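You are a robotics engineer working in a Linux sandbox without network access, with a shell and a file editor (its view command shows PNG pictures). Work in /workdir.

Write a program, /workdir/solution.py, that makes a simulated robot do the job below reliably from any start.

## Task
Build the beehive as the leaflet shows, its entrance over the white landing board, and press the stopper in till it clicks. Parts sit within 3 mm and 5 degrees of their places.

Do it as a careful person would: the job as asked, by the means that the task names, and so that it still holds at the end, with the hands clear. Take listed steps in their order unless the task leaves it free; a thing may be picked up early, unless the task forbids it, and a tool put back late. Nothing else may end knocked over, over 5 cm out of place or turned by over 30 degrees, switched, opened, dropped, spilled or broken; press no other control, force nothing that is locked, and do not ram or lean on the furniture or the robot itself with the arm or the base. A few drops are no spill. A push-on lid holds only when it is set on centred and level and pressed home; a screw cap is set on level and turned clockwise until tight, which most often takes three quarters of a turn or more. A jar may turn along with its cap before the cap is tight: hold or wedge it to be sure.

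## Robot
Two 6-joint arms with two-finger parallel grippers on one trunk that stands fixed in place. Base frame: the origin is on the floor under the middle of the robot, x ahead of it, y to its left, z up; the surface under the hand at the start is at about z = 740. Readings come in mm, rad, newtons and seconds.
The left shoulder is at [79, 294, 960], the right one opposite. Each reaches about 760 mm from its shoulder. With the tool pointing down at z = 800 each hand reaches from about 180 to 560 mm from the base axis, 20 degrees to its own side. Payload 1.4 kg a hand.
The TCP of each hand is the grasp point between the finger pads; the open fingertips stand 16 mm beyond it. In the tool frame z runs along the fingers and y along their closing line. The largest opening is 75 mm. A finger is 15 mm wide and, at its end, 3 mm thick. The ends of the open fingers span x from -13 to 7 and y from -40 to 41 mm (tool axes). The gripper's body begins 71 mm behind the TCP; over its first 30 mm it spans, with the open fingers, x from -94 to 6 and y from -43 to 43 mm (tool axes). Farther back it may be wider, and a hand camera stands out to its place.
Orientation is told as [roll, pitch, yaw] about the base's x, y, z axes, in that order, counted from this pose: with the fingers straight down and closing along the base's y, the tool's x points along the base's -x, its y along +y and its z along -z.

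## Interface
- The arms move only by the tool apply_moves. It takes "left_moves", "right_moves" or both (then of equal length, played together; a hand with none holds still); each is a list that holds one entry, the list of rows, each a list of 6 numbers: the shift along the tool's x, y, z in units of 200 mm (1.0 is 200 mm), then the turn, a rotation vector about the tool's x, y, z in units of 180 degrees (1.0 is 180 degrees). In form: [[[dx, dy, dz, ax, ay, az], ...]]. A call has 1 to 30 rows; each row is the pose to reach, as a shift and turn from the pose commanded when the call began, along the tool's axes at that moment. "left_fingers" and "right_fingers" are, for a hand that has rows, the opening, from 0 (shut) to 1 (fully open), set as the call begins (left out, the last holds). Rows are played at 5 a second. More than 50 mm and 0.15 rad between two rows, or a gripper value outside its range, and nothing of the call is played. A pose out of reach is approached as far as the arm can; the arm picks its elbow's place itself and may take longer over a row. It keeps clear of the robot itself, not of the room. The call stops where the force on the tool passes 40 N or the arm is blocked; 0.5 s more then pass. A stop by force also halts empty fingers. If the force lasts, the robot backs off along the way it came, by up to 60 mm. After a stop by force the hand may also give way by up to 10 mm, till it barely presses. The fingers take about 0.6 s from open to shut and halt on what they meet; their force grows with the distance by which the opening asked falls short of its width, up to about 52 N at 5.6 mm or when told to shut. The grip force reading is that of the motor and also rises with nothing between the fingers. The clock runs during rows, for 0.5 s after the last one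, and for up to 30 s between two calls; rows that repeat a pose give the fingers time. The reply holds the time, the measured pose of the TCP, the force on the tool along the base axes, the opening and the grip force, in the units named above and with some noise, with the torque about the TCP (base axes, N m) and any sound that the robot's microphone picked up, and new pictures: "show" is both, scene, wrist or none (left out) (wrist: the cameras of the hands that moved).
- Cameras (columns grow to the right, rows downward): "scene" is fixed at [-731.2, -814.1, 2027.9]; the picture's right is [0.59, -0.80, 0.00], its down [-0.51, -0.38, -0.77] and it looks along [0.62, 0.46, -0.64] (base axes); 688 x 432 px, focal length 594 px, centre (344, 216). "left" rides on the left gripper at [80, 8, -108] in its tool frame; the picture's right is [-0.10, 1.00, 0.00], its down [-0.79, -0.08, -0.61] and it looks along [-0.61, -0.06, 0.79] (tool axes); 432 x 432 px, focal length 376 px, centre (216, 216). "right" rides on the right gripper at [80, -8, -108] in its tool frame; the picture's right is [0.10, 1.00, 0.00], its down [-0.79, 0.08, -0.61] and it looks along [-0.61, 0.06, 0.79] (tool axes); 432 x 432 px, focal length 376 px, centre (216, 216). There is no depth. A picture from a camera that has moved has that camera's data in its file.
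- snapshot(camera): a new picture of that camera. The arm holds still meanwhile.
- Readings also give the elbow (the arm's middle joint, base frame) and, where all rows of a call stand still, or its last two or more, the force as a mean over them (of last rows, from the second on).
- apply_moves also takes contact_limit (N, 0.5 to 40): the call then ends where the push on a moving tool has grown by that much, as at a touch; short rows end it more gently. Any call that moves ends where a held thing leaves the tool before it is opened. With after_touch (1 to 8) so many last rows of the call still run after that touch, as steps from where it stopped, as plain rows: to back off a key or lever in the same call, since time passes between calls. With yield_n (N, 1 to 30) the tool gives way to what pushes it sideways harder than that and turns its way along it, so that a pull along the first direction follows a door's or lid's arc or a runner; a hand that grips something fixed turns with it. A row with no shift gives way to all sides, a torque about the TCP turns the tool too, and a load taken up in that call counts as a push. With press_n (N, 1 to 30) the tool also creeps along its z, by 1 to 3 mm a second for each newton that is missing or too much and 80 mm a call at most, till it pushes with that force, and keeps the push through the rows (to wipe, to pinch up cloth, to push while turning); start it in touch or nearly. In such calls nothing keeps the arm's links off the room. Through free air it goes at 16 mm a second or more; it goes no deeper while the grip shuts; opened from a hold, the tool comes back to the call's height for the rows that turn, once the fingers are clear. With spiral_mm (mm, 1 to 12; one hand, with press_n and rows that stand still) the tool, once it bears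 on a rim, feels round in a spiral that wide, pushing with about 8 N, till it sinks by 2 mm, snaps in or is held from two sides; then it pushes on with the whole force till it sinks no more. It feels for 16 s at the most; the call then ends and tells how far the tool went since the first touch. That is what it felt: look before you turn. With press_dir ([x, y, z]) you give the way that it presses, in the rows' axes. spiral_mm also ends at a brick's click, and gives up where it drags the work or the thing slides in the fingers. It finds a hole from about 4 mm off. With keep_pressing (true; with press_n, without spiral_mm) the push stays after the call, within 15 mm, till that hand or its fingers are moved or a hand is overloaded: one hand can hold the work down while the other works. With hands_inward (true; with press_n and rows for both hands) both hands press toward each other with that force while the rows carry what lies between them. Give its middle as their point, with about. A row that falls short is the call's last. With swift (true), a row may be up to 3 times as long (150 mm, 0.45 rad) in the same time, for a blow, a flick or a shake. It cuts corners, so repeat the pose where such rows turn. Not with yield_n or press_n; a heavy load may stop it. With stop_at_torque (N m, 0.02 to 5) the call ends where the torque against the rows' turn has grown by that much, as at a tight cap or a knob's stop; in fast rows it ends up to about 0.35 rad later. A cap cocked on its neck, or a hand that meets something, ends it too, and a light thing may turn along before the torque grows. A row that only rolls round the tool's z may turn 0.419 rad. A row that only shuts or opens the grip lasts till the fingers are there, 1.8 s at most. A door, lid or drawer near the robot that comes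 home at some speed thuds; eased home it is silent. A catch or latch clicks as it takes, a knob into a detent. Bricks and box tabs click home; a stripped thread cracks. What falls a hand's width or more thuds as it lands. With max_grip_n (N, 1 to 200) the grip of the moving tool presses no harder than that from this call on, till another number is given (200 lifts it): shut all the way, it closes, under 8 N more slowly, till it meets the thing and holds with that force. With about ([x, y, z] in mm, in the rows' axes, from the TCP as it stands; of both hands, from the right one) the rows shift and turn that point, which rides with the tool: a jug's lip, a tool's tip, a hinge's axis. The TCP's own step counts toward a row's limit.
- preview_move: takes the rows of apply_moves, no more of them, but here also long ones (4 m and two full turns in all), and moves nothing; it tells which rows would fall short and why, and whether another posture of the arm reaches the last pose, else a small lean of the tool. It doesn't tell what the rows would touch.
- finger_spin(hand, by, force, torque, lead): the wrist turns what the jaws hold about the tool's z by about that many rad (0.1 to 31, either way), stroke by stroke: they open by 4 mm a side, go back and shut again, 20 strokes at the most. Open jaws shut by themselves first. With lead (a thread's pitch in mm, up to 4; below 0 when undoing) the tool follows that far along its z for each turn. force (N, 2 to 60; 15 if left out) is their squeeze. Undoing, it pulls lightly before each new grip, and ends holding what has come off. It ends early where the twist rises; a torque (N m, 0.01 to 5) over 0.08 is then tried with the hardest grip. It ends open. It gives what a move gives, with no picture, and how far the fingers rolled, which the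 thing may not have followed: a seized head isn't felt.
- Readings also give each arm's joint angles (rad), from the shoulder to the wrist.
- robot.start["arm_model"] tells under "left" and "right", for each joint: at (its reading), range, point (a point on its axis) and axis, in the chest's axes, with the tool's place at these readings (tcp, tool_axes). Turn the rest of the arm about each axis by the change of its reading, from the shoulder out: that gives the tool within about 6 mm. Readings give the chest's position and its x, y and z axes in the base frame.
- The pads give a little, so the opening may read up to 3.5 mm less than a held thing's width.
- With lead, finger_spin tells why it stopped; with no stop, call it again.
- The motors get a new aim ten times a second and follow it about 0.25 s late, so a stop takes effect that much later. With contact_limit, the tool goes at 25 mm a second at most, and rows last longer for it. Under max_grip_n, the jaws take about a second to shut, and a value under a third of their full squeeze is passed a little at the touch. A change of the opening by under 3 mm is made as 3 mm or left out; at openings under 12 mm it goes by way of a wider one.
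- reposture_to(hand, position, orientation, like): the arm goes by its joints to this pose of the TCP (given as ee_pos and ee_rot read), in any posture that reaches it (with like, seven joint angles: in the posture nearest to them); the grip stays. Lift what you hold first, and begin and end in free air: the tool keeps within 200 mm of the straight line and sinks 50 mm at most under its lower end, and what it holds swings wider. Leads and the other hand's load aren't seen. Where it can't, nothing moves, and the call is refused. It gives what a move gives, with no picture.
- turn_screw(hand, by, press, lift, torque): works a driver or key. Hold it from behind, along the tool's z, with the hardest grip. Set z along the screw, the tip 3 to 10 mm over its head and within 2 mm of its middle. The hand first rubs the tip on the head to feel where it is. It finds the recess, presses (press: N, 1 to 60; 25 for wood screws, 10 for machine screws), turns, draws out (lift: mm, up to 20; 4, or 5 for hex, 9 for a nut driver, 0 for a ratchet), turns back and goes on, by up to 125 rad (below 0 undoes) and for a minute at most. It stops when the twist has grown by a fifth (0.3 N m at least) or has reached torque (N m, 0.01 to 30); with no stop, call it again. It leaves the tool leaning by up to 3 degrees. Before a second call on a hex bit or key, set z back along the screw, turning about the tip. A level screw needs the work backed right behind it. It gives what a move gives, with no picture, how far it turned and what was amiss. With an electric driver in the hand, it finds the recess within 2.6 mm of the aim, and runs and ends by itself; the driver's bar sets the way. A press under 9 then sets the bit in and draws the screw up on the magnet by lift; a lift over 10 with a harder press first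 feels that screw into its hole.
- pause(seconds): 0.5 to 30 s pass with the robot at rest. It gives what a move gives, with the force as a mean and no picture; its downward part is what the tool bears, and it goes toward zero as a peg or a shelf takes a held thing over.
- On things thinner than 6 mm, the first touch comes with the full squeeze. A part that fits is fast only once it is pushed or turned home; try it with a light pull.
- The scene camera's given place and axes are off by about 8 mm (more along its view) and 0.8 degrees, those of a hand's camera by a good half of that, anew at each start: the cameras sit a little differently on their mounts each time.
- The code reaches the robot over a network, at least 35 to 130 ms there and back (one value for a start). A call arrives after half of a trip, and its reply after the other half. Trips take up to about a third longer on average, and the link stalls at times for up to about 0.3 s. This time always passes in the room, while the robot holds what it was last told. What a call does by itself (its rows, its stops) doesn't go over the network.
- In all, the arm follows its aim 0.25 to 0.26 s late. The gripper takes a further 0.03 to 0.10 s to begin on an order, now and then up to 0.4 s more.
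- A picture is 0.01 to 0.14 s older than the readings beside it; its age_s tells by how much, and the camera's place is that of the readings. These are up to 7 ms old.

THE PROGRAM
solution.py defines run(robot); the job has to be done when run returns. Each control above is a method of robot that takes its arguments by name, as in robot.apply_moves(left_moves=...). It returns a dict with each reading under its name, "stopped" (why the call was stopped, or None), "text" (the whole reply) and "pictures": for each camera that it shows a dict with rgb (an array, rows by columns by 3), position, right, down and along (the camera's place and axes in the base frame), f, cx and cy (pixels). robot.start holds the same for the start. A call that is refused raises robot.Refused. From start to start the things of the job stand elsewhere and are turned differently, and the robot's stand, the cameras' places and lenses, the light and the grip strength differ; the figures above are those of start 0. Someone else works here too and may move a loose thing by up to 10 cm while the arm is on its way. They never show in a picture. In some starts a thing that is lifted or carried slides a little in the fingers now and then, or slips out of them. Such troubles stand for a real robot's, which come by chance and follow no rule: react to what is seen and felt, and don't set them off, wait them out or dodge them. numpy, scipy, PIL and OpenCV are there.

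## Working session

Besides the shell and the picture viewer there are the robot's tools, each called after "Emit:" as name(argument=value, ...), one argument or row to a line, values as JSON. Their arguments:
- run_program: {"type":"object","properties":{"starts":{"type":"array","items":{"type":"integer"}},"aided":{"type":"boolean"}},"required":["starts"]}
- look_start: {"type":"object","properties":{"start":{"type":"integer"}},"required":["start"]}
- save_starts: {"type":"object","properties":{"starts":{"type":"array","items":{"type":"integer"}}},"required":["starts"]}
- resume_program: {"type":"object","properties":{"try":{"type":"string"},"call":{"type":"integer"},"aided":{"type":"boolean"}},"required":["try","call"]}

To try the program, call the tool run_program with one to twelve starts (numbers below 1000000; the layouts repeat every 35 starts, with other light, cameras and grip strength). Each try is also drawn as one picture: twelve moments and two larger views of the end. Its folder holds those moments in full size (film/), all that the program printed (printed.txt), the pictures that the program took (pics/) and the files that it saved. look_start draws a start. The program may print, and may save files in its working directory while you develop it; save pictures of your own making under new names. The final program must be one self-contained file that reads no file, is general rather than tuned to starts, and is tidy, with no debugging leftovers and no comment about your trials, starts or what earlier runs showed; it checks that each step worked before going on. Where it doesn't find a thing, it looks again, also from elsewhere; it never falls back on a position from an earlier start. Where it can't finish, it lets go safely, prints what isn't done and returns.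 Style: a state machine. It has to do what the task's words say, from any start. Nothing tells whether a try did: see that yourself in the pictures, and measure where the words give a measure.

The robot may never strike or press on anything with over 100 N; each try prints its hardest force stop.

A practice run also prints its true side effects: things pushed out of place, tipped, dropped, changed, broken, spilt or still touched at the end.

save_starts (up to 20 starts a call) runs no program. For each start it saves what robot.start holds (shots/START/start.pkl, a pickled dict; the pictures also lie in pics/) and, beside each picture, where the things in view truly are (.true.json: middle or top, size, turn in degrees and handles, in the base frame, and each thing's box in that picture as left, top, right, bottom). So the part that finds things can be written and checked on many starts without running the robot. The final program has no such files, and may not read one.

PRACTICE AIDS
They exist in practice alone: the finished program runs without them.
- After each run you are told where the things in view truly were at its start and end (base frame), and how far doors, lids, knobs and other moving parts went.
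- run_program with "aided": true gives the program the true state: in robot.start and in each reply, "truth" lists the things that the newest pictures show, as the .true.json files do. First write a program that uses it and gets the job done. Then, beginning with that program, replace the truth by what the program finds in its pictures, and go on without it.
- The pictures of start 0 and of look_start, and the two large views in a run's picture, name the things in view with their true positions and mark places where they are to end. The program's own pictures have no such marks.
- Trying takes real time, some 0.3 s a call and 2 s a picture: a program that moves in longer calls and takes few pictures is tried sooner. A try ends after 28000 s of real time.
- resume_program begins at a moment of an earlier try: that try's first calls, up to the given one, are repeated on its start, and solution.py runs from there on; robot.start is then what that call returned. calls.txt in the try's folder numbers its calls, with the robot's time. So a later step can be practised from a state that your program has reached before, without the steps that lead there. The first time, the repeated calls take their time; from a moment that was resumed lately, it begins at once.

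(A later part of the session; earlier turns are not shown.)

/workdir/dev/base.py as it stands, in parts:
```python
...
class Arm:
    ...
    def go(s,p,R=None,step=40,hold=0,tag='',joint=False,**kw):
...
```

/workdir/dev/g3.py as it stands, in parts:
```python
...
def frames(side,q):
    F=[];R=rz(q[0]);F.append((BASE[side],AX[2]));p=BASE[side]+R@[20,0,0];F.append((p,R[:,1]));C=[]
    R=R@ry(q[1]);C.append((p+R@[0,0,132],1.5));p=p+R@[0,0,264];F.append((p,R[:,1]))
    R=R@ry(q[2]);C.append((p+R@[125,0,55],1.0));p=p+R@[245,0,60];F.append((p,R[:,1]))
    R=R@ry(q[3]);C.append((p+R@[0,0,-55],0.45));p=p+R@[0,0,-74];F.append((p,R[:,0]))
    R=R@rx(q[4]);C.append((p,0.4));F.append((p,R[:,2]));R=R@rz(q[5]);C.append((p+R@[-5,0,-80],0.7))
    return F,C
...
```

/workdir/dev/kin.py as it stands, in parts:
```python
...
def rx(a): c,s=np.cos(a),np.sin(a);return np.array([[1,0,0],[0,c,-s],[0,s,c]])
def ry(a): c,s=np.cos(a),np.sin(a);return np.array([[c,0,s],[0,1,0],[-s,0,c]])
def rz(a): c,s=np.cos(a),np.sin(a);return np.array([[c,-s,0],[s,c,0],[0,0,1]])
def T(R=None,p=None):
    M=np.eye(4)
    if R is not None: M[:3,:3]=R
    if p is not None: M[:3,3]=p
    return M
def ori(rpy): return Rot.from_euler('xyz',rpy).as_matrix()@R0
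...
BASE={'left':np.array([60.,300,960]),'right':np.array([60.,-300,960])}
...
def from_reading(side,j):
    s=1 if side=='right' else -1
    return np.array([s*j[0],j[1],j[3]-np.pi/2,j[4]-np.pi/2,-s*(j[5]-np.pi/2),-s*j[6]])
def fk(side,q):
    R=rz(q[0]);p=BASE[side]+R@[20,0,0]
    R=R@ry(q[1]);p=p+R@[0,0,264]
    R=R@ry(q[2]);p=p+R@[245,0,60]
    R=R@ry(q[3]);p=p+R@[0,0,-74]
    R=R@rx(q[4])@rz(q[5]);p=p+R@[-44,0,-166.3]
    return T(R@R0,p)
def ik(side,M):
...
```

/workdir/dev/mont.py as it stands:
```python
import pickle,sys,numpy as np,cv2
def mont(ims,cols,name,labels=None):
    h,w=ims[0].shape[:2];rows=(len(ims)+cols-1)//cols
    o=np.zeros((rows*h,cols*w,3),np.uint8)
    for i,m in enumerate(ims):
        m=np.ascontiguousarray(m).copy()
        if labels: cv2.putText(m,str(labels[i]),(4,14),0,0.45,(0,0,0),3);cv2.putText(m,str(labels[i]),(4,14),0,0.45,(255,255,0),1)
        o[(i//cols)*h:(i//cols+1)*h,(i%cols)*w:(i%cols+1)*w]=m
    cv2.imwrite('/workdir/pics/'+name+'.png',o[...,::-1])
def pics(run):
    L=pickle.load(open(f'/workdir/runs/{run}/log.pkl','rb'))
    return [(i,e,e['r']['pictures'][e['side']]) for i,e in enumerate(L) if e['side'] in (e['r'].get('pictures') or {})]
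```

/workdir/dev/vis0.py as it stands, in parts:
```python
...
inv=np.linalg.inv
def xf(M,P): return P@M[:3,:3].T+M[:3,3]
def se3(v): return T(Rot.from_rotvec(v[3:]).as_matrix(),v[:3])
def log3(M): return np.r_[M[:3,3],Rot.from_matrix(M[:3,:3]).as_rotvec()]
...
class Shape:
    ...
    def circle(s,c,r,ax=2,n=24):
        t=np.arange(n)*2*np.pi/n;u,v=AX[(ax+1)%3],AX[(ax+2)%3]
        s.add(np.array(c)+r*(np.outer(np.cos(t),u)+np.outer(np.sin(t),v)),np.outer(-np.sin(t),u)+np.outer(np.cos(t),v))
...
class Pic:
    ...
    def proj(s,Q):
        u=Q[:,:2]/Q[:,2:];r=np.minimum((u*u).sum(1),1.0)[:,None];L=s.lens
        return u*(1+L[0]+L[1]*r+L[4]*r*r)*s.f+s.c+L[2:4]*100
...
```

```bash
cd /workdir; R=$(ls runs | tail -1); cat runs/$R/out.txt; python3 -c "
import sys;sys.path.insert(0,'dev')
from mont import *
P=pics('$R')
mont([(255*(p['rgb'][::-1,::-1]/255)**0.6).astype(np.uint8) for i,e,p in P],4,'m',[i for i,e,p in P])
"
```

```text
arrive t5.2 cmd 0 q [ 5.9  1.9  5.4  9.1 -3.3 -4.9] F [-4.1, 2.3, -1.0] [-0.02, 0.06, -0.08] p [397.6, 123.5, 898.6]
pause t7.2 cmd 0 q [ 6.   2.2  4.5  9.7 -3.3 -5. ] F [-4.4, 3.4, -0.4] [-0.03, 0.02, -0.05] p [397.7, 123.5, 898.7]
pause t9.3 cmd 0 q [ 5.9  2.8  3.5 10.1 -3.3 -4.9] F [-4.9, 2.4, -0.6] [-0.01, 0.04, -0.03] p [397.8, 123.4, 898.7]
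pause t11.4 cmd 0 q [ 6.   3.8  1.9 10.7 -3.3 -4.9] F [-4.7, 2.3, -1.4] [-0.05, 0.08, -0.03] p [398.0, 123.3, 898.7]
step t12.2 cmd 4 q [ 9.  10.6 -4.4 12.2 -3.1 -2. ] F [-3.1, 2.2, -0.8] [-0.02, 0.03, -0.03] p [399.3, 123.8, 897.6]
step t13.0 cmd 8 q [10.3 17.3 -8.9 16.5  2.4  4.8] F [-2.6, 0.7, 0.8] [-0.06, 0.07, 0.0] p [399.6, 124.9, 896.3]
step t13.8 cmd 12 q [12.1 18.5 -6.2 15.1  7.7  5. ] F [1.6, -1.4, 1.6] [-0.09, 0.01, -0.02] p [399.9, 126.5, 895.3]
step t14.6 cmd 16 q [16.3 24.1 -6.8 19.1  8.4  7.7] F [4.4, -2.3, 1.9] [-0.04, -0.02, -0.05] p [399.6, 128.5, 893.6]
step t15.4 cmd 20 q [20.3 25.9  1.2 16.9 14.  12.8] F [1.1, -1.7, 2.3] [-0.08, 0.0, -0.04] p [399.0, 131.3, 891.3]
step t16.2 cmd 24 q [22.4 27.7  9.6 19.2 20.6 20.7] F [-1.7, 0.0, 1.1] [-0.1, -0.02, -0.09] p [397.0, 134.1, 889.2]
step t17.0 cmd 28 q [26.8 37.2 10.5 27.9 22.  23.5] F [1.4, -1.2, 1.6] [-0.07, -0.02, -0.02] p [395.1, 137.0, 886.2]
step t17.9 cmd 30 q [31.2 39.5 11.4 33.5 25.3 28. ] F [-7.5, 2.5, -1.4] [-0.08, -0.09, 0.01] p [394.4, 139.6, 885.6]
step t18.6 cmd 32 q [32.6 41.5 15.5 34.4 25.7 28.7] F [-5.0, 2.5, -0.4] [-0.12, -0.06, -0.03] p [393.3, 140.8, 884.2]
step t19.6 cmd 34 q [34.8 43.3 16.1 32.7 30.7 29.4] F [4.2, -2.1, 1.4] [-0.07, 0.09, -0.06] p [394.1, 142.2, 883.4]
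step t20.4 cmd 30 q [32.  43.1 16.5 34.6 28.8 30.3] F [-4.9, 3.9, -1.3] [-0.01, -0.06, -0.04] p [393.0, 141.2, 883.5]
step t21.2 cmd 26 q [32.5 43.4 16.3 31.5 27.7 28.8] F [0.7, -1.1, 0.5] [0.01, 0.02, -0.02] p [393.7, 140.9, 883.2]
step t22.0 cmd 22 q [29.6 43.2 15.5 32.6 27.6 29.7] F [-1.6, 2.0, -0.4] [0.02, -0.02, -0.02] p [393.2, 139.9, 883.5]
step t22.8 cmd 18 q [27.4 42.7  9.4 28.  27.4 22.9] F [5.6, -2.7, 0.4] [0.01, 0.08, -0.03] p [395.5, 138.1, 884.5]
step t23.8 cmd 14 q [21.6 41.9  4.  25.3 24.9 19.6] F [3.8, -2.5, -0.4] [0.1, -0.01, 0.08] p [396.4, 134.9, 885.6]
step t24.6 cmd 10 q [18.3 41.8  3.1 25.7 20.  16.9] F [2.7, 0.4, -0.9] [0.11, -0.02, 0.04] p [395.7, 133.1, 885.8]
step t25.4 cmd 6 q [14.  39.2  4.3 16.4 14.5 11.2] F [2.8, -2.2, -1.1] [0.11, 0.02, 0.03] p [396.5, 130.1, 885.9]
step t26.2 cmd 2 q [10.6 32.8  3.  10.1 13.4  6.5] F [0.5, 1.0, -1.6] [0.05, 0.03, 0.04] p [398.0, 127.9, 888.1]
step t27.0 cmd 0 q [ 7.7 33.1 -5.9 11.7 13.7  8.4] F [4.1, -2.0, -1.7] [0.06, 0.04, 0.02] p [399.3, 125.9, 889.8]
step t27.8 cmd -2 q [ 7.  29.2 -6.4  4.6  6.6  7. ] F [4.0, -2.4, -0.1] [0.08, -0.01, 0.04] p [400.5, 123.7, 890.9]
step t28.6 cmd -4 q [ 3.4 28.1 -7.3  6.6  7.7  3.7] F [2.9, -0.9, -0.8] [0.08, 0.03, 0.0] p [399.9, 122.8, 891.6]
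step t29.4 cmd 26 q [22.4 30.5  8.6 22.2 25.7 26.7] F [1.1, -1.1, 1.3] [-0.07, -0.02, -0.04] p [396.7, 134.9, 888.6]
step t30.2 cmd 30 q [28.4 40.4 11.7 31.  29.1 28.9] F [-3.3, 1.0, 0.0] [-0.09, -0.03, 0.01] p [394.6, 139.0, 885.1]
step t31.0 cmd 0 q [ 9.2 35.3  2.5  8.6  9.4  7.9] F [-5.2, 3.5, -2.5] [0.04, -0.08, 0.01] p [397.7, 126.6, 887.2]
step t31.8 cmd -4 q [ 4.9 31.4 -5.3  8.2  8.4  3.2] F [-1.0, 0.9, -1.9] [0.07, 0.01, 0.0] p [399.2, 124.0, 890.1]
pause t33.9 cmd -4 q [ 4.9 29.7 -3.7  6.4  8.2  3.2] F [-0.6, -0.4, -2.4] [0.03, 0.02, 0.03] p [399.3, 123.9, 890.3]
pause t36.0 cmd -4 q [ 4.8 30.2 -5.3  7.5  8.2  3.3] F [0.7, 0.3, -1.8] [0.1, 0.01, 0.02] p [399.4, 123.8, 890.5]
```

View /workdir/pics/m.png

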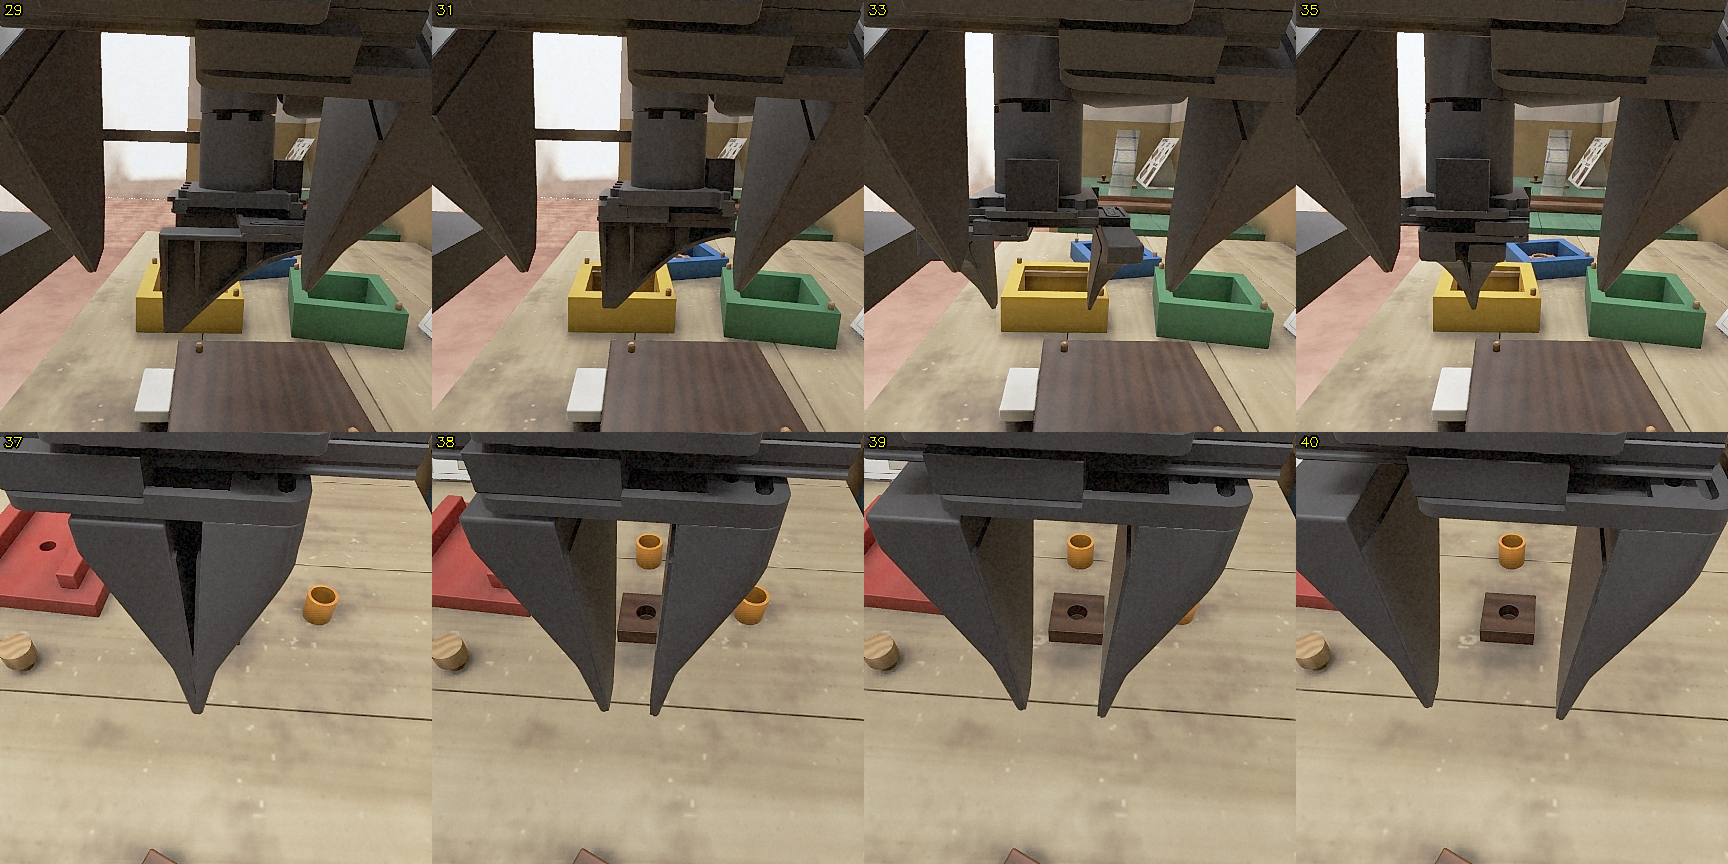

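```bash
cd /workdir; cat > dev/g5.py <<'E'
import sys;sys.path.insert(0,'/workdir/dev')
from g3 import *
np.set_printoptions(precision=1)
L=pickle.load(open('runs/006_start9/log.pkl','rb'));s='left'
def fuse(side,r):
    q=from_reading(side,r[side+'_joint angles']);M=fk(side,q);F,_=frames(side,q)
    J=np.array([np.cross(a,M[:3,3]-p) for p,a in F]).T
    return q+np.linalg.solve(J.T@J/0.1**2+np.eye(6)/0.0005**2,J.T@(r[side+'_ee_pos']-M[:3,3])/0.1**2)
q0=ik(s,L[1]['cmd']);print(q0)
for e in L[1:27]:
    r=e['r'];print(round((ik(s,e['cmd'])-q0)[0]*1000),(fuse(s,r)-q0)*1000,(from_reading(s,r[s+'_joint angles'])-fuse(s,r))*1000,log3(inv(fk(s,fuse(s,r)))@T(ori(r[s+'_ee_rot']),r[s+'_ee_pos']))[3:]*1000)
E
python3 dev/g5.py
```

```text
[-0.5  0.6 -0.3 -0.4 -0.  -0.1]
0 [ 6.3  1.5  6.2  8.6 -3.9 -4.5] [ 0.2  0.3  0.5  0.4  0.1 -0. ] [-0.6  0.3  0.8]
4 [ 8.5 11.7 -5.9 13.4 -1.8 -1.5] [ 0.   0.1 -0.4 -0.4  0.  -0. ] [ 1.2 -0.9 -0. ]
8 [10.1 15.8 -6.6 14.6  2.5  5.4] [-0.6 -0.   0.3  0.4 -0.3  0.1] [0.2 1.2 0.5]
12 [11.5 17.3 -4.4 13.2  9.2  5.5] [ 0.   0.4  0.1 -0.2  0.  -0. ] [ 1.6  1.1 -0. ]
16 [16.2 22.4 -4.2 16.3  9.1  8.5] [ 0.3  0.3 -0.1 -0.4  0.1 -0. ] [0.8 1.8 0.7]
20 [20.3 26.4  0.1 17.9 14.1 12.5] [ 0.2 -0.7 -0.4  0.1  0.1 -0. ] [ 0.1 -0.5 -0.3]
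24 [22.2 28.3  8.4 20.2 21.1 19.6] [ 0.3 -0.6 -0.7 -0.3  0.1 -0. ] [ 0.4 -0.5 -1.4]
28 [27.2 36.5 11.5 26.9 21.1 22.5] [ 0.3  0.2  0.2  0.   0.1 -0. ] [-0.9  0.6 -0.5]
30 [31.3 38.3 13.3 31.8 24.6 28.4] [-0.8  0.5  0.5  0.1 -0.4  0.1] [-0.6  1.1  0.5]
32 [32.4 41.7 15.2 34.4 26.2 28.5] [ 0.1  0.  -0.4 -0.5  0.  -0. ] [ 0.5  0.  -0.3]
34 [34.6 42.4 17.  31.8 31.2 29.5] [-0.1 -0.7 -0.3  0.1 -0.   0. ] [ 0.6  0.7 -0.2]
30 [32.  43.5 16.  35.4 29.  29.6] [ 0.5  0.2  0.7  0.5  0.2 -0. ] [ 0.1 -0.8 -0.8]
26 [32.3 42.4 17.4 30.2 28.1 28.5] [ 0.2 -0.7 -0.7 -0.3  0.1 -0. ] [ 0.5  1.1 -0.4]
22 [29.3 42.2 16.7 31.6 28.1 28.5] [ 0.2 -0.5 -0.   0.3  0.1 -0. ] [ 0.6  0.7 -1.4]
18 [27.1 41.5 11.2 26.6 28.1 22.5] [ 0.3  0.2  0.5  0.4  0.1 -0. ] [ 0.7  0.7 -0.5]
14 [22.2 41.6  4.5 24.9 24.1 21.5] [ 0.3  0.1  0.2  0.1  0.1 -0. ] [-0.8  0.3  2.6]
10 [18.5 41.2  4.2 24.8 19.2 15.5] [-0.   0.5  0.5  0.2 -0.   0. ] [-0.8  0.5 -1.2]
6 [14.5 38.7  5.1 15.4 13.8 10.6] [ 1.   0.  -0.4 -0.4  0.4 -0.1] [-0.7  0.9  0. ]
2 [10.1 33.5  1.6 11.3 14.5  7.4] [-0.6 -0.8 -0.9 -0.3 -0.3  0.1] [ 1.  -0.6  0.5]
0 [ 7.7 33.  -5.8 11.3 13.9  7.6] [ 0.7 -0.2 -0.5 -0.4  0.3 -0.1] [ 0.2  0.3 -0.7]
-2 [ 6.7 29.9 -7.4  5.7  7.3  7.5] [-0.2 -0.2  0.1  0.2 -0.1  0. ] [ 0.6 -0.8  0.2]
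-4 [ 3.8 27.9 -7.   6.2  6.9  2.6] [ 0.7 -0.1 -0.3 -0.2  0.3 -0.1] [-0.8  0.4 -0.6]
26 [23.2 29.8  9.4 21.6 24.1 26.5] [ 0.3 -0.1  0.3  0.4  0.1 -0. ] [-1.6  0.5  0.6]
30 [29.  39.4 13.2 29.7 28.  28.6] [ 0.5  0.4  0.5  0.2  0.2 -0.1] [-1.1  0.8  0.3]
0 [ 9.3 36.4  1.   9.6  9.1  7.5] [ 0.2  0.4 -0.3 -0.6  0.1 -0. ] [-0.3 -0.6 -0.3]
-4 [ 4.6 30.9 -4.2  6.7  9.2  3.5] [-0.1  0.9 -0.1 -0.7 -0.  -0. ] [0.9 0.8 0. ]
```

```bash
cd /workdir; cat >> dev/base.py <<'E'
def frames(side,q):
    F=[];R=rz(q[0]);F.append((BASE[side],np.array([0,0,1.])));p=BASE[side]+R@[20,0,0];F.append((p,R[:,1]))
    R=R@ry(q[1]);p=p+R@[0,0,264];F.append((p,R[:,1]));R=R@ry(q[2]);p=p+R@[245,0,60];F.append((p,R[:,1]))
    R=R@ry(q[3]);p=p+R@[0,0,-74];F.append((p,R[:,0]));R=R@rx(q[4]);F.append((p,R[:,2]));return F
def fuse(side,r):
    q=from_reading(side,r[side+'_joint angles']);M=fk(side,q);F=frames(side,q)
    J=np.array([np.cross(a,M[:3,3]-p) for p,a in F]).T
    return q+np.linalg.solve(J.T@J/0.1**2+np.eye(6)/0.0005**2,J.T@(r[side+'_ee_pos']-M[:3,3])/0.1**2)
def play(s,qs,**k):
    path=[fk(s.side,q) for q in qs]
    rows=[list(s.R.T@(M[:3,3]-s.p)/200)+list(Rot.from_matrix(s.R.T@M[:3,:3]).as_rotvec()/np.pi) for M in path]
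    s.last=s.r.apply_moves(**{s.side+'_moves':[rows]},**k);s.p=path[-1][:3,3];s.R=path[-1][:3,:3];return fuse(s.side,s.last)
E
cat > solution.py <<'E'
import sys; sys.path.insert(0,'/workdir/dev')
from base import *
def run(robot):
    a=Arm(robot,'left');s='left';out=[]
    for P,yaw in(([400,120,880],-0.6),([330,200,840],0.9)):
      a.go(P,ori([0,0,yaw]),joint=True,hold=1)
      G=T(a.R,a.p);q0=ik(s,G);up=ik(s,T(a.R,a.p+[0,0,20]))-q0;out.append(f'up {up*1000}')
      for mode in range(3):
        u=up.copy();u[[0,4,5]]=0.03;u[1:4]=np.sign(u[1:4])*np.maximum(np.abs(u[1:4]),[0.06,0.05,0.04]);c=q0.copy()
        for k in range(7):
            prof={0:[.5,1,1,.5,0],1:[.5,1,1,.8,.6,.4,.2,0],2:[1,-1,.8,-.8,.6,-.6,.5,-.5,.4,-.4,.3,-.3,.2,-.2,0]}[mode]
            uu=u if mode<2 else np.array([.02,.05,.035,.03,.025,.02])
            q=play(a,[c+uu*f for f in prof]);e=fk(s,q)[:3,3]-G[:3,3]
            out.append(f"m{mode} dq {((q-q0)*1000).round(1)} e {e.round(1)} cmd {((c-q0)*1000).round(1)}")
            if k>=1: c=c+(q0-q)*(1 if k==1 else 0.7)
        play(a,[q0])
    open('out.txt','w').write('\n'.join(out));print('\n'*2500)
E
```

```text
(no output)
```

Emit:
run_program(
  starts=[9],
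  aided=true,
)

```text
start 9: the program crashed; ended at 33 s after 19 calls; force stops 0; side effects: none; picture: runs/007_start9/film.png
truly, at the start (base frame, mm): hive floor middle [432.0, 128.0, 759.0], turned -87.0 degrees; yellow nest box middle [362.0, 342.0, 770.0], turned 94.0 degrees; entrance spout middle [256.0, -285.0, 753.0], turned 157.0 degrees; brood divider middle [331.0, -32.0, 752.0], turned 92.0 degrees; green brood box middle [579.0, 333.0, 770.0], turned -98.0 degrees; blue honey box middle [462.0, 544.0, 763.0], turned -72.0 degrees; feeder cup middle [560.0, -292.0, 753.0], turned -3.0 degrees; feeder cup middle [490.0, -392.0, 753.0], turned 97.0 degrees; red hive roof middle [548.0, -114.0, 758.0], turned -93.0 degrees; vent stopper middle [410.0, -138.0, 753.0], turned 166.0 degrees; stopper holder middle [470.0, -295.0, 748.0], turned -90.0 degrees
truly, at the end (base frame, mm): hive floor middle [432.0, 128.0, 759.0], turned -87.0 degrees; yellow nest box middle [362.0, 342.0, 770.0], turned 94.0 degrees; entrance spout middle [256.0, -285.0, 753.0], turned 157.0 degrees; brood divider middle [331.0, -32.0, 752.0], turned 92.0 degrees; green brood box middle [579.0, 333.0, 770.0], turned -98.0 degrees; blue honey box middle [462.0, 544.0, 763.0], turned -72.0 degrees; feeder cup middle [560.0, -292.0, 753.0], turned -3.0 degrees; feeder cup middle [490.0, -392.0, 753.0], turned 97.0 degrees; red hive roof middle [548.0, -114.0, 758.0], turned -93.0 degrees; vent stopper middle [410.0, -138.0, 753.0], turned 166.0 degrees; stopper holder middle [470.0, -295.0, 748.0], turned -90.0 degrees; leaflet middle [790.0, 106.0, 873.0], turned -88.0 degrees
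2  left cmd [400. 120. 880.] [  0.    0.  -34.4] err [-3.2  4.2 -1.1] [0.51 1.25 0.06] F [-4.3, 2.4, -0.7] w 75.2 stop None t 5.2
Traceback (most recent call last):
  File "solution.py", line 13, in run
    q=play(a,[c+uu*f for f in prof]);e=fk(s,q)[:3,3]-G[:3,3]
  File "/workdir/dev/base.py", line 64, in play
    s.last=s.r.apply_moves(**{s.side+'_moves':[rows]},**k);s.p=path[-1][:3,3];s.R=path[-1][:3,:3];return fuse(s.side,s.last)
           ~~~~~~~~~~~~~~~^^^^^^^^^^^^^^^^^^^^^^^^^^^^^^^^
Refused: row 2 steps farther than a row can; nothing moved
```

```bash
cd /workdir; R=$(ls runs | tail -1); cat runs/$R/out.txt
```

```text
cat: runs/007_start9/out.txt: No such file or directory
```

```bash
cd /workdir; sed -i 's/2:\[1,-1,.8,-.8,.6,-.6,.5,-.5,.4,-.4,.3,-.3,.2,-.2,0\]/2:[.7,-.7,.6,-.6,.5,-.5,.4,-.4,.3,-.3,.2,-.2,0]/; s/np.array(\[.02,.05,.035,.03,.025,.02\])/np.array([.02,.05,-.035,.03,.025,.02])/' solution.py
```

```text
(no output)
```

Emit:
run_program(
  starts=[9],
  aided=true,
)

```text
start 9: the program ran to its end; ended at 114 s after 52 calls; force stops 0; side effects: none; picture: runs/008_start9/film.png
truly, at the start (base frame, mm): hive floor middle [432.0, 128.0, 759.0], turned -87.0 degrees; yellow nest box middle [362.0, 342.0, 770.0], turned 94.0 degrees; entrance spout middle [256.0, -285.0, 753.0], turned 157.0 degrees; brood divider middle [331.0, -32.0, 752.0], turned 92.0 degrees; green brood box middle [579.0, 333.0, 770.0], turned -98.0 degrees; blue honey box middle [462.0, 544.0, 763.0], turned -72.0 degrees; feeder cup middle [560.0, -292.0, 753.0], turned -3.0 degrees; feeder cup middle [490.0, -392.0, 753.0], turned 97.0 degrees; red hive roof middle [548.0, -114.0, 758.0], turned -93.0 degrees; vent stopper middle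 [410.0, -138.0, 753.0], turned 166.0 degrees; stopper holder middle [470.0, -295.0, 748.0], turned -90.0 degrees
truly, at the end (base frame, mm): hive floor middle [432.0, 128.0, 759.0], turned -87.0 degrees; yellow nest box middle [362.0, 342.0, 770.0], turned 94.0 degrees; entrance spout middle [256.0, -285.0, 753.0], turned 157.0 degrees; brood divider middle [331.0, -32.0, 752.0], turned 92.0 degrees; green brood box middle [579.0, 333.0, 770.0], turned -98.0 degrees; blue honey box middle [462.0, 544.0, 763.0], turned -72.0 degrees; feeder cup middle [560.0, -292.0, 753.0], turned -3.0 degrees; feeder cup middle [490.0, -392.0, 753.0], turned 97.0 degrees; red hive roof middle [548.0, -114.0, 758.0], turned -93.0 degrees; vent stopper middle [410.0, -138.0, 753.0], turned 166.0 degrees; stopper holder middle [470.0, -295.0, 748.0], turned -90.0 degrees
```

```bash
cd /workdir; R=$(ls runs | tail -1); cat runs/$R/out.txt
```

```text
up [  0.   -13.63 -57.97  71.59   0.     0.  ]
m0 dq [  9.9   5.6 -22.1  16.4  10.4  10.5] e [4.1 3.6 3.3] cmd [0. 0. 0. 0. 0. 0.]
m0 dq [  6.5   5.6 -18.1  12.4  10.2   7.5] e [3.4 2.6 2.3] cmd [0. 0. 0. 0. 0. 0.]
m0 dq [-0.2 -1.3  0.9 -2.7  3.3  3.5] e [0.6 0.1 0.2] cmd [ -6.5  -5.6  18.1 -12.4 -10.2  -7.5]
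m0 dq [  1.6   5.8 -12.8   9.5  -1.8  -1.5] e [ 1.  -0.1  0.9] cmd [ -6.4  -4.7  17.5 -10.5 -12.6  -9.9]
m0 dq [ 1.2 -6.4 11.4 -6.2  0.1  0.6] e [-0.9  1.  -0.3] cmd [ -7.5  -8.8  26.4 -17.2 -11.3  -8.9]
m0 dq [-1.2 -0.1 -1.8  2.2  1.9  2.6] e [-0.1 -0.2  0.5] cmd [ -8.4  -4.3  18.5 -12.9 -11.4  -9.3]
m0 dq [-0.  -3.1  4.9 -3.1  0.4 -1.6] e [-0.3  0.3 -0. ] cmd [ -7.5  -4.2  19.7 -14.4 -12.7 -11.1]
m1 dq [  8.6   5.6 -19.8  16.6   7.2   8.5] e [3.  3.1 2.8] cmd [0. 0. 0. 0. 0. 0.]
m1 dq [  7.8   2.8 -16.8  14.5   9.9   8.6] e [2.9 3.3 3.1] cmd [0. 0. 0. 0. 0. 0.]
m1 dq [ 0.4  2.7 -0.9  2.5  5.6  2.4] e [-0.   1.1 -0.6] cmd [ -7.8  -2.8  16.8 -14.5  -9.9  -8.6]
m1 dq [-0.6 -1.4  2.8 -4.7  0.2 -3.5] e [ 0.4 -0.3 -0.2] cmd [ -8.   -4.7  17.4 -16.3 -13.8 -10.3]
m1 dq [ 0.7  1.8 -3.6  4.4  1.9  0.6] e [0.1 0.6 0.3] cmd [ -7.6  -3.7  15.5 -13.  -13.9  -7.8]
m1 dq [ 2.8 -2.3  1.9 -3.  -3.7  0.5] e [0.5 0.2 0.3] cmd [ -8.1  -4.9  18.  -16.1 -15.2  -8.3]
m1 dq [-2.7  2.8 -0.7  0.6  3.1  2.5] e [-0.5 -0.5 -0.8] cmd [-10.1  -3.4  16.7 -14.  -12.6  -8.6]
m2 dq [  5.7  18.3 -10.1   9.5   2.9   2.6] e [ 0.4  2.7 -4.2] cmd [0. 0. 0. 0. 0. 0.]
m2 dq [  6.2  21.2 -11.3   5.5   3.1   0.5] e [ 1.5  2.4 -5.2] cmd [0. 0. 0. 0. 0. 0.]
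m2 dq [-3.5  1.5  2.2  0.4  2.7  0.4] e [-1.2 -0.4 -1. ] cmd [ -6.2 -21.2  11.3  -5.5  -3.1  -0.5]
m2 dq [ 1.4 -1.6  0.6  0.2 -1.8 -1.5] e [0.1 0.3 0.4] cmd [ -3.7 -22.2   9.7  -5.8  -4.9  -0.8]
m2 dq [ 1.  -2.9  3.7 -2.4 -4.   0.6] e [-0.4 -0.2  0.2] cmd [ -4.8 -21.1   9.3  -6.   -3.7   0.2]
m2 dq [-2.2  0.8 -0.2 -0.9  3.3  3.5] e [-0.  -0.5 -0.3] cmd [ -5.4 -19.1   6.7  -4.2  -0.8  -0.2]
m2 dq [ 1.4 -0.2 -1.1 -1.  -3.8 -3.5] e [ 0.6 -0.2  0.2] cmd [ -3.9 -19.6   6.9  -3.6  -3.2  -2.6]
up [  0.   -39.07 -40.59  79.66   0.     0.  ]
m0 dq [  8.3   1.1 -10.    9.8  12.5  10. ] e [2.8 3.7 1.4] cmd [0. 0. 0. 0. 0. 0.]
m0 dq [  5.3   6.3 -13.9  13.5  13.8  12.1] e [2.6 3.1 0.8] cmd [0. 0. 0. 0. 0. 0.]
m0 dq [ 1.6 -2.6  4.8 -0.8  3.  -1.8] e [-1.1  1.3 -0.4] cmd [ -5.3  -6.3  13.9 -13.5 -13.8 -12.1]
m0 dq [ 0.2  0.9  2.1 -6.  -2.2  0.1] e [ 0.5 -0.4 -0.7] cmd [ -6.4  -4.4  10.5 -12.9 -15.9 -10.8]
m0 dq [ 1.3 -2.6  0.  -2.6 -1.6  2.1] e [ 1.1 -0.1  0.7] cmd [ -6.6  -5.1   9.1  -8.7 -14.4 -10.9]
m0 dq [-1.1  1.9 -8.8  9.9  0.1  0. ] e [ 0.5 -0.4  1.4] cmd [ -7.5  -3.2   9.   -6.9 -13.3 -12.3]
m0 dq [-0.8  4.3 -1.3  1.   0.3  2. ] e [-0.2 -0.2 -0.9] cmd [ -6.7  -4.6  15.2 -13.8 -13.4 -12.4]
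m1 dq [ 5.5  0.7 -8.2  6.7 16.  14.1] e [2.9 3.4 0.9] cmd [0. 0. 0. 0. 0. 0.]
m1 dq [  5.5   6.3 -12.5  11.8  15.9  12.1] e [2.6 3.5 0.4] cmd [0. 0. 0. 0. 0. 0.]
m1 dq [-3.3 -1.1 -2.6  2.2 -0.   0.2] e [ 0.2 -1.   0.8] cmd [ -5.5  -6.3  12.5 -11.8 -15.9 -12.1]
m1 dq [ 2.  -5.3  3.6 -3.  -1.6  2.2] e [0.2 0.2 0.7] cmd [ -3.2  -5.6  14.3 -13.4 -15.9 -12.2]
m1 dq [-2.1 -0.9  1.  -0.4  2.5 -2.8] e [-0.4 -0.1 -0.1] cmd [ -4.6  -1.8  11.7 -11.3 -14.8 -13.7]
m1 dq [ 3.5 -0.3  1.3  0.4 -5.  -1.9] e [-0.4  0.3  0. ] cmd [ -3.1  -1.2  11.  -10.9 -16.6 -11.7]
m1 dq [ 1.8  0.6  0.3 -2.5  2.1  4.1] e [ 0.8  0.6 -0.4] cmd [ -5.5  -1.   10.2 -11.2 -13.  -10.4]
m2 dq [ 2.7 16.  -3.8  0.8  7.6  5. ] e [ 0.   2.  -3.8] cmd [0. 0. 0. 0. 0. 0.]
m2 dq [ 2.1 16.4 -5.5  2.8  7.3  4. ] e [ 0.   1.8 -3.5] cmd [0. 0. 0. 0. 0. 0.]
m2 dq [ 0.4 -4.6  3.6 -2.1 -0.1  0.1] e [-0.2  0.2  0.5] cmd [ -2.1 -16.4   5.5  -2.8  -7.3  -4. ]
m2 dq [ 0.4  2.6 -1.8  0.4 -2.1  2.1] e [ 0.3 -0.3 -0.3] cmd [ -2.4 -13.2   3.   -1.3  -7.2  -4.1]
m2 dq [-2.4 -4.7  3.1 -2.5  2.6 -2. ] e [-0.2 -0.2  0.5] cmd [ -2.7 -15.1   4.2  -1.5  -5.8  -5.6]
m2 dq [ 1.1  0.1 -0.   0.5 -1.8  2.1] e [-0. -0.  0.] cmd [ -1.  -11.8   2.    0.2  -7.6  -4.2]
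m2 dq [ 3.1  0.1  1.1  0.7 -1.2 -3. ] e [-0.4  0.8 -0.2] cmd [ -1.7 -11.9   2.   -0.1  -6.3  -5.7]
```

```bash
cd /workdir; cat > dev/g6.py <<'E'
import sys;sys.path.insert(0,'/workdir/dev')
from g3 import *
L=pickle.load(open('runs/006_start9/log.pkl','rb'))
off={'left':np.radians([1.06,-0.73,1.3,-3.79,-1.84,0.59]),'right':np.radians([0.51,0.15,0.12,0.67,-1.74,-2.3])}
cam={'left':np.r_[-2.54,-3.01,-6.42,np.radians([0,.42,.32])],'right':np.r_[-5.49,6.39,5.39,np.radians([-.49,-.31,0])]}
def tool(r,s): return T(ori(r[s+'_ee_rot']),r[s+'_ee_pos'])
def true(r,s): return fk(s,ik(s,tool(r,s))+off[s])
def rect(i,ax,val,c,half=100,res=800):
    r=L[i]['r'];pic=Pic(r['pictures']['right']);X=inv(true(r,'right')@inv(tool(r,'right'))@pic.M@se3(cam['right']))@true(r,'left')
    g=np.arange(-half,half,2*half/res);u,v=np.meshgrid(g+c[0],g+c[1]);k=np.full(u.size,val)
    P=np.c_[u.ravel(),k,v.ravel()] if ax==1 else np.c_[k,u.ravel(),v.ravel()]
    im=cv2.remap(pic.rgb,pic.proj(xf(X,P)).reshape(res,res,2).astype(np.float32),None,cv2.INTER_CUBIC);im=(255*(im/255.)**0.5).astype(np.uint8)
    for a in range(-200,201,10):
        for b in range(-200,201,10): cv2.circle(im,(int(round((a-c[0]+half)*res/2/half)),int(round((half+b-c[1])*res/2/half))),(1 if a%50 or b%50 else 3)+(3 if a==b==0 else 0),(0,255,255),-1)
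    return im
mont([rect(31,1,0,(-10,-70)),rect(33,0,5,(0,-70))],2,'m')
ims=[]
for s,side in((9,'left'),(9,'right'),(12,'left'),(10,'right')):
    d=pickle.load(open(f'shots/{s}/start.pkl','rb'));im=d['pictures'][side]['rgb'];ims.append(cv2.resize((255*(im/255.)**0.6).astype(np.uint8)[120:280,56:376],None,fx=2.5,fy=2.5,interpolation=cv2.INTER_CUBIC))
a=cv2.imread('pics/m.png')[...,::-1];cv2.imwrite('pics/m.png',np.vstack([a,np.hstack(ims[:2]),np.hstack(ims[2:])])[...,::-1])
E
python3 dev/g6.py
```

```text
(no output)
```

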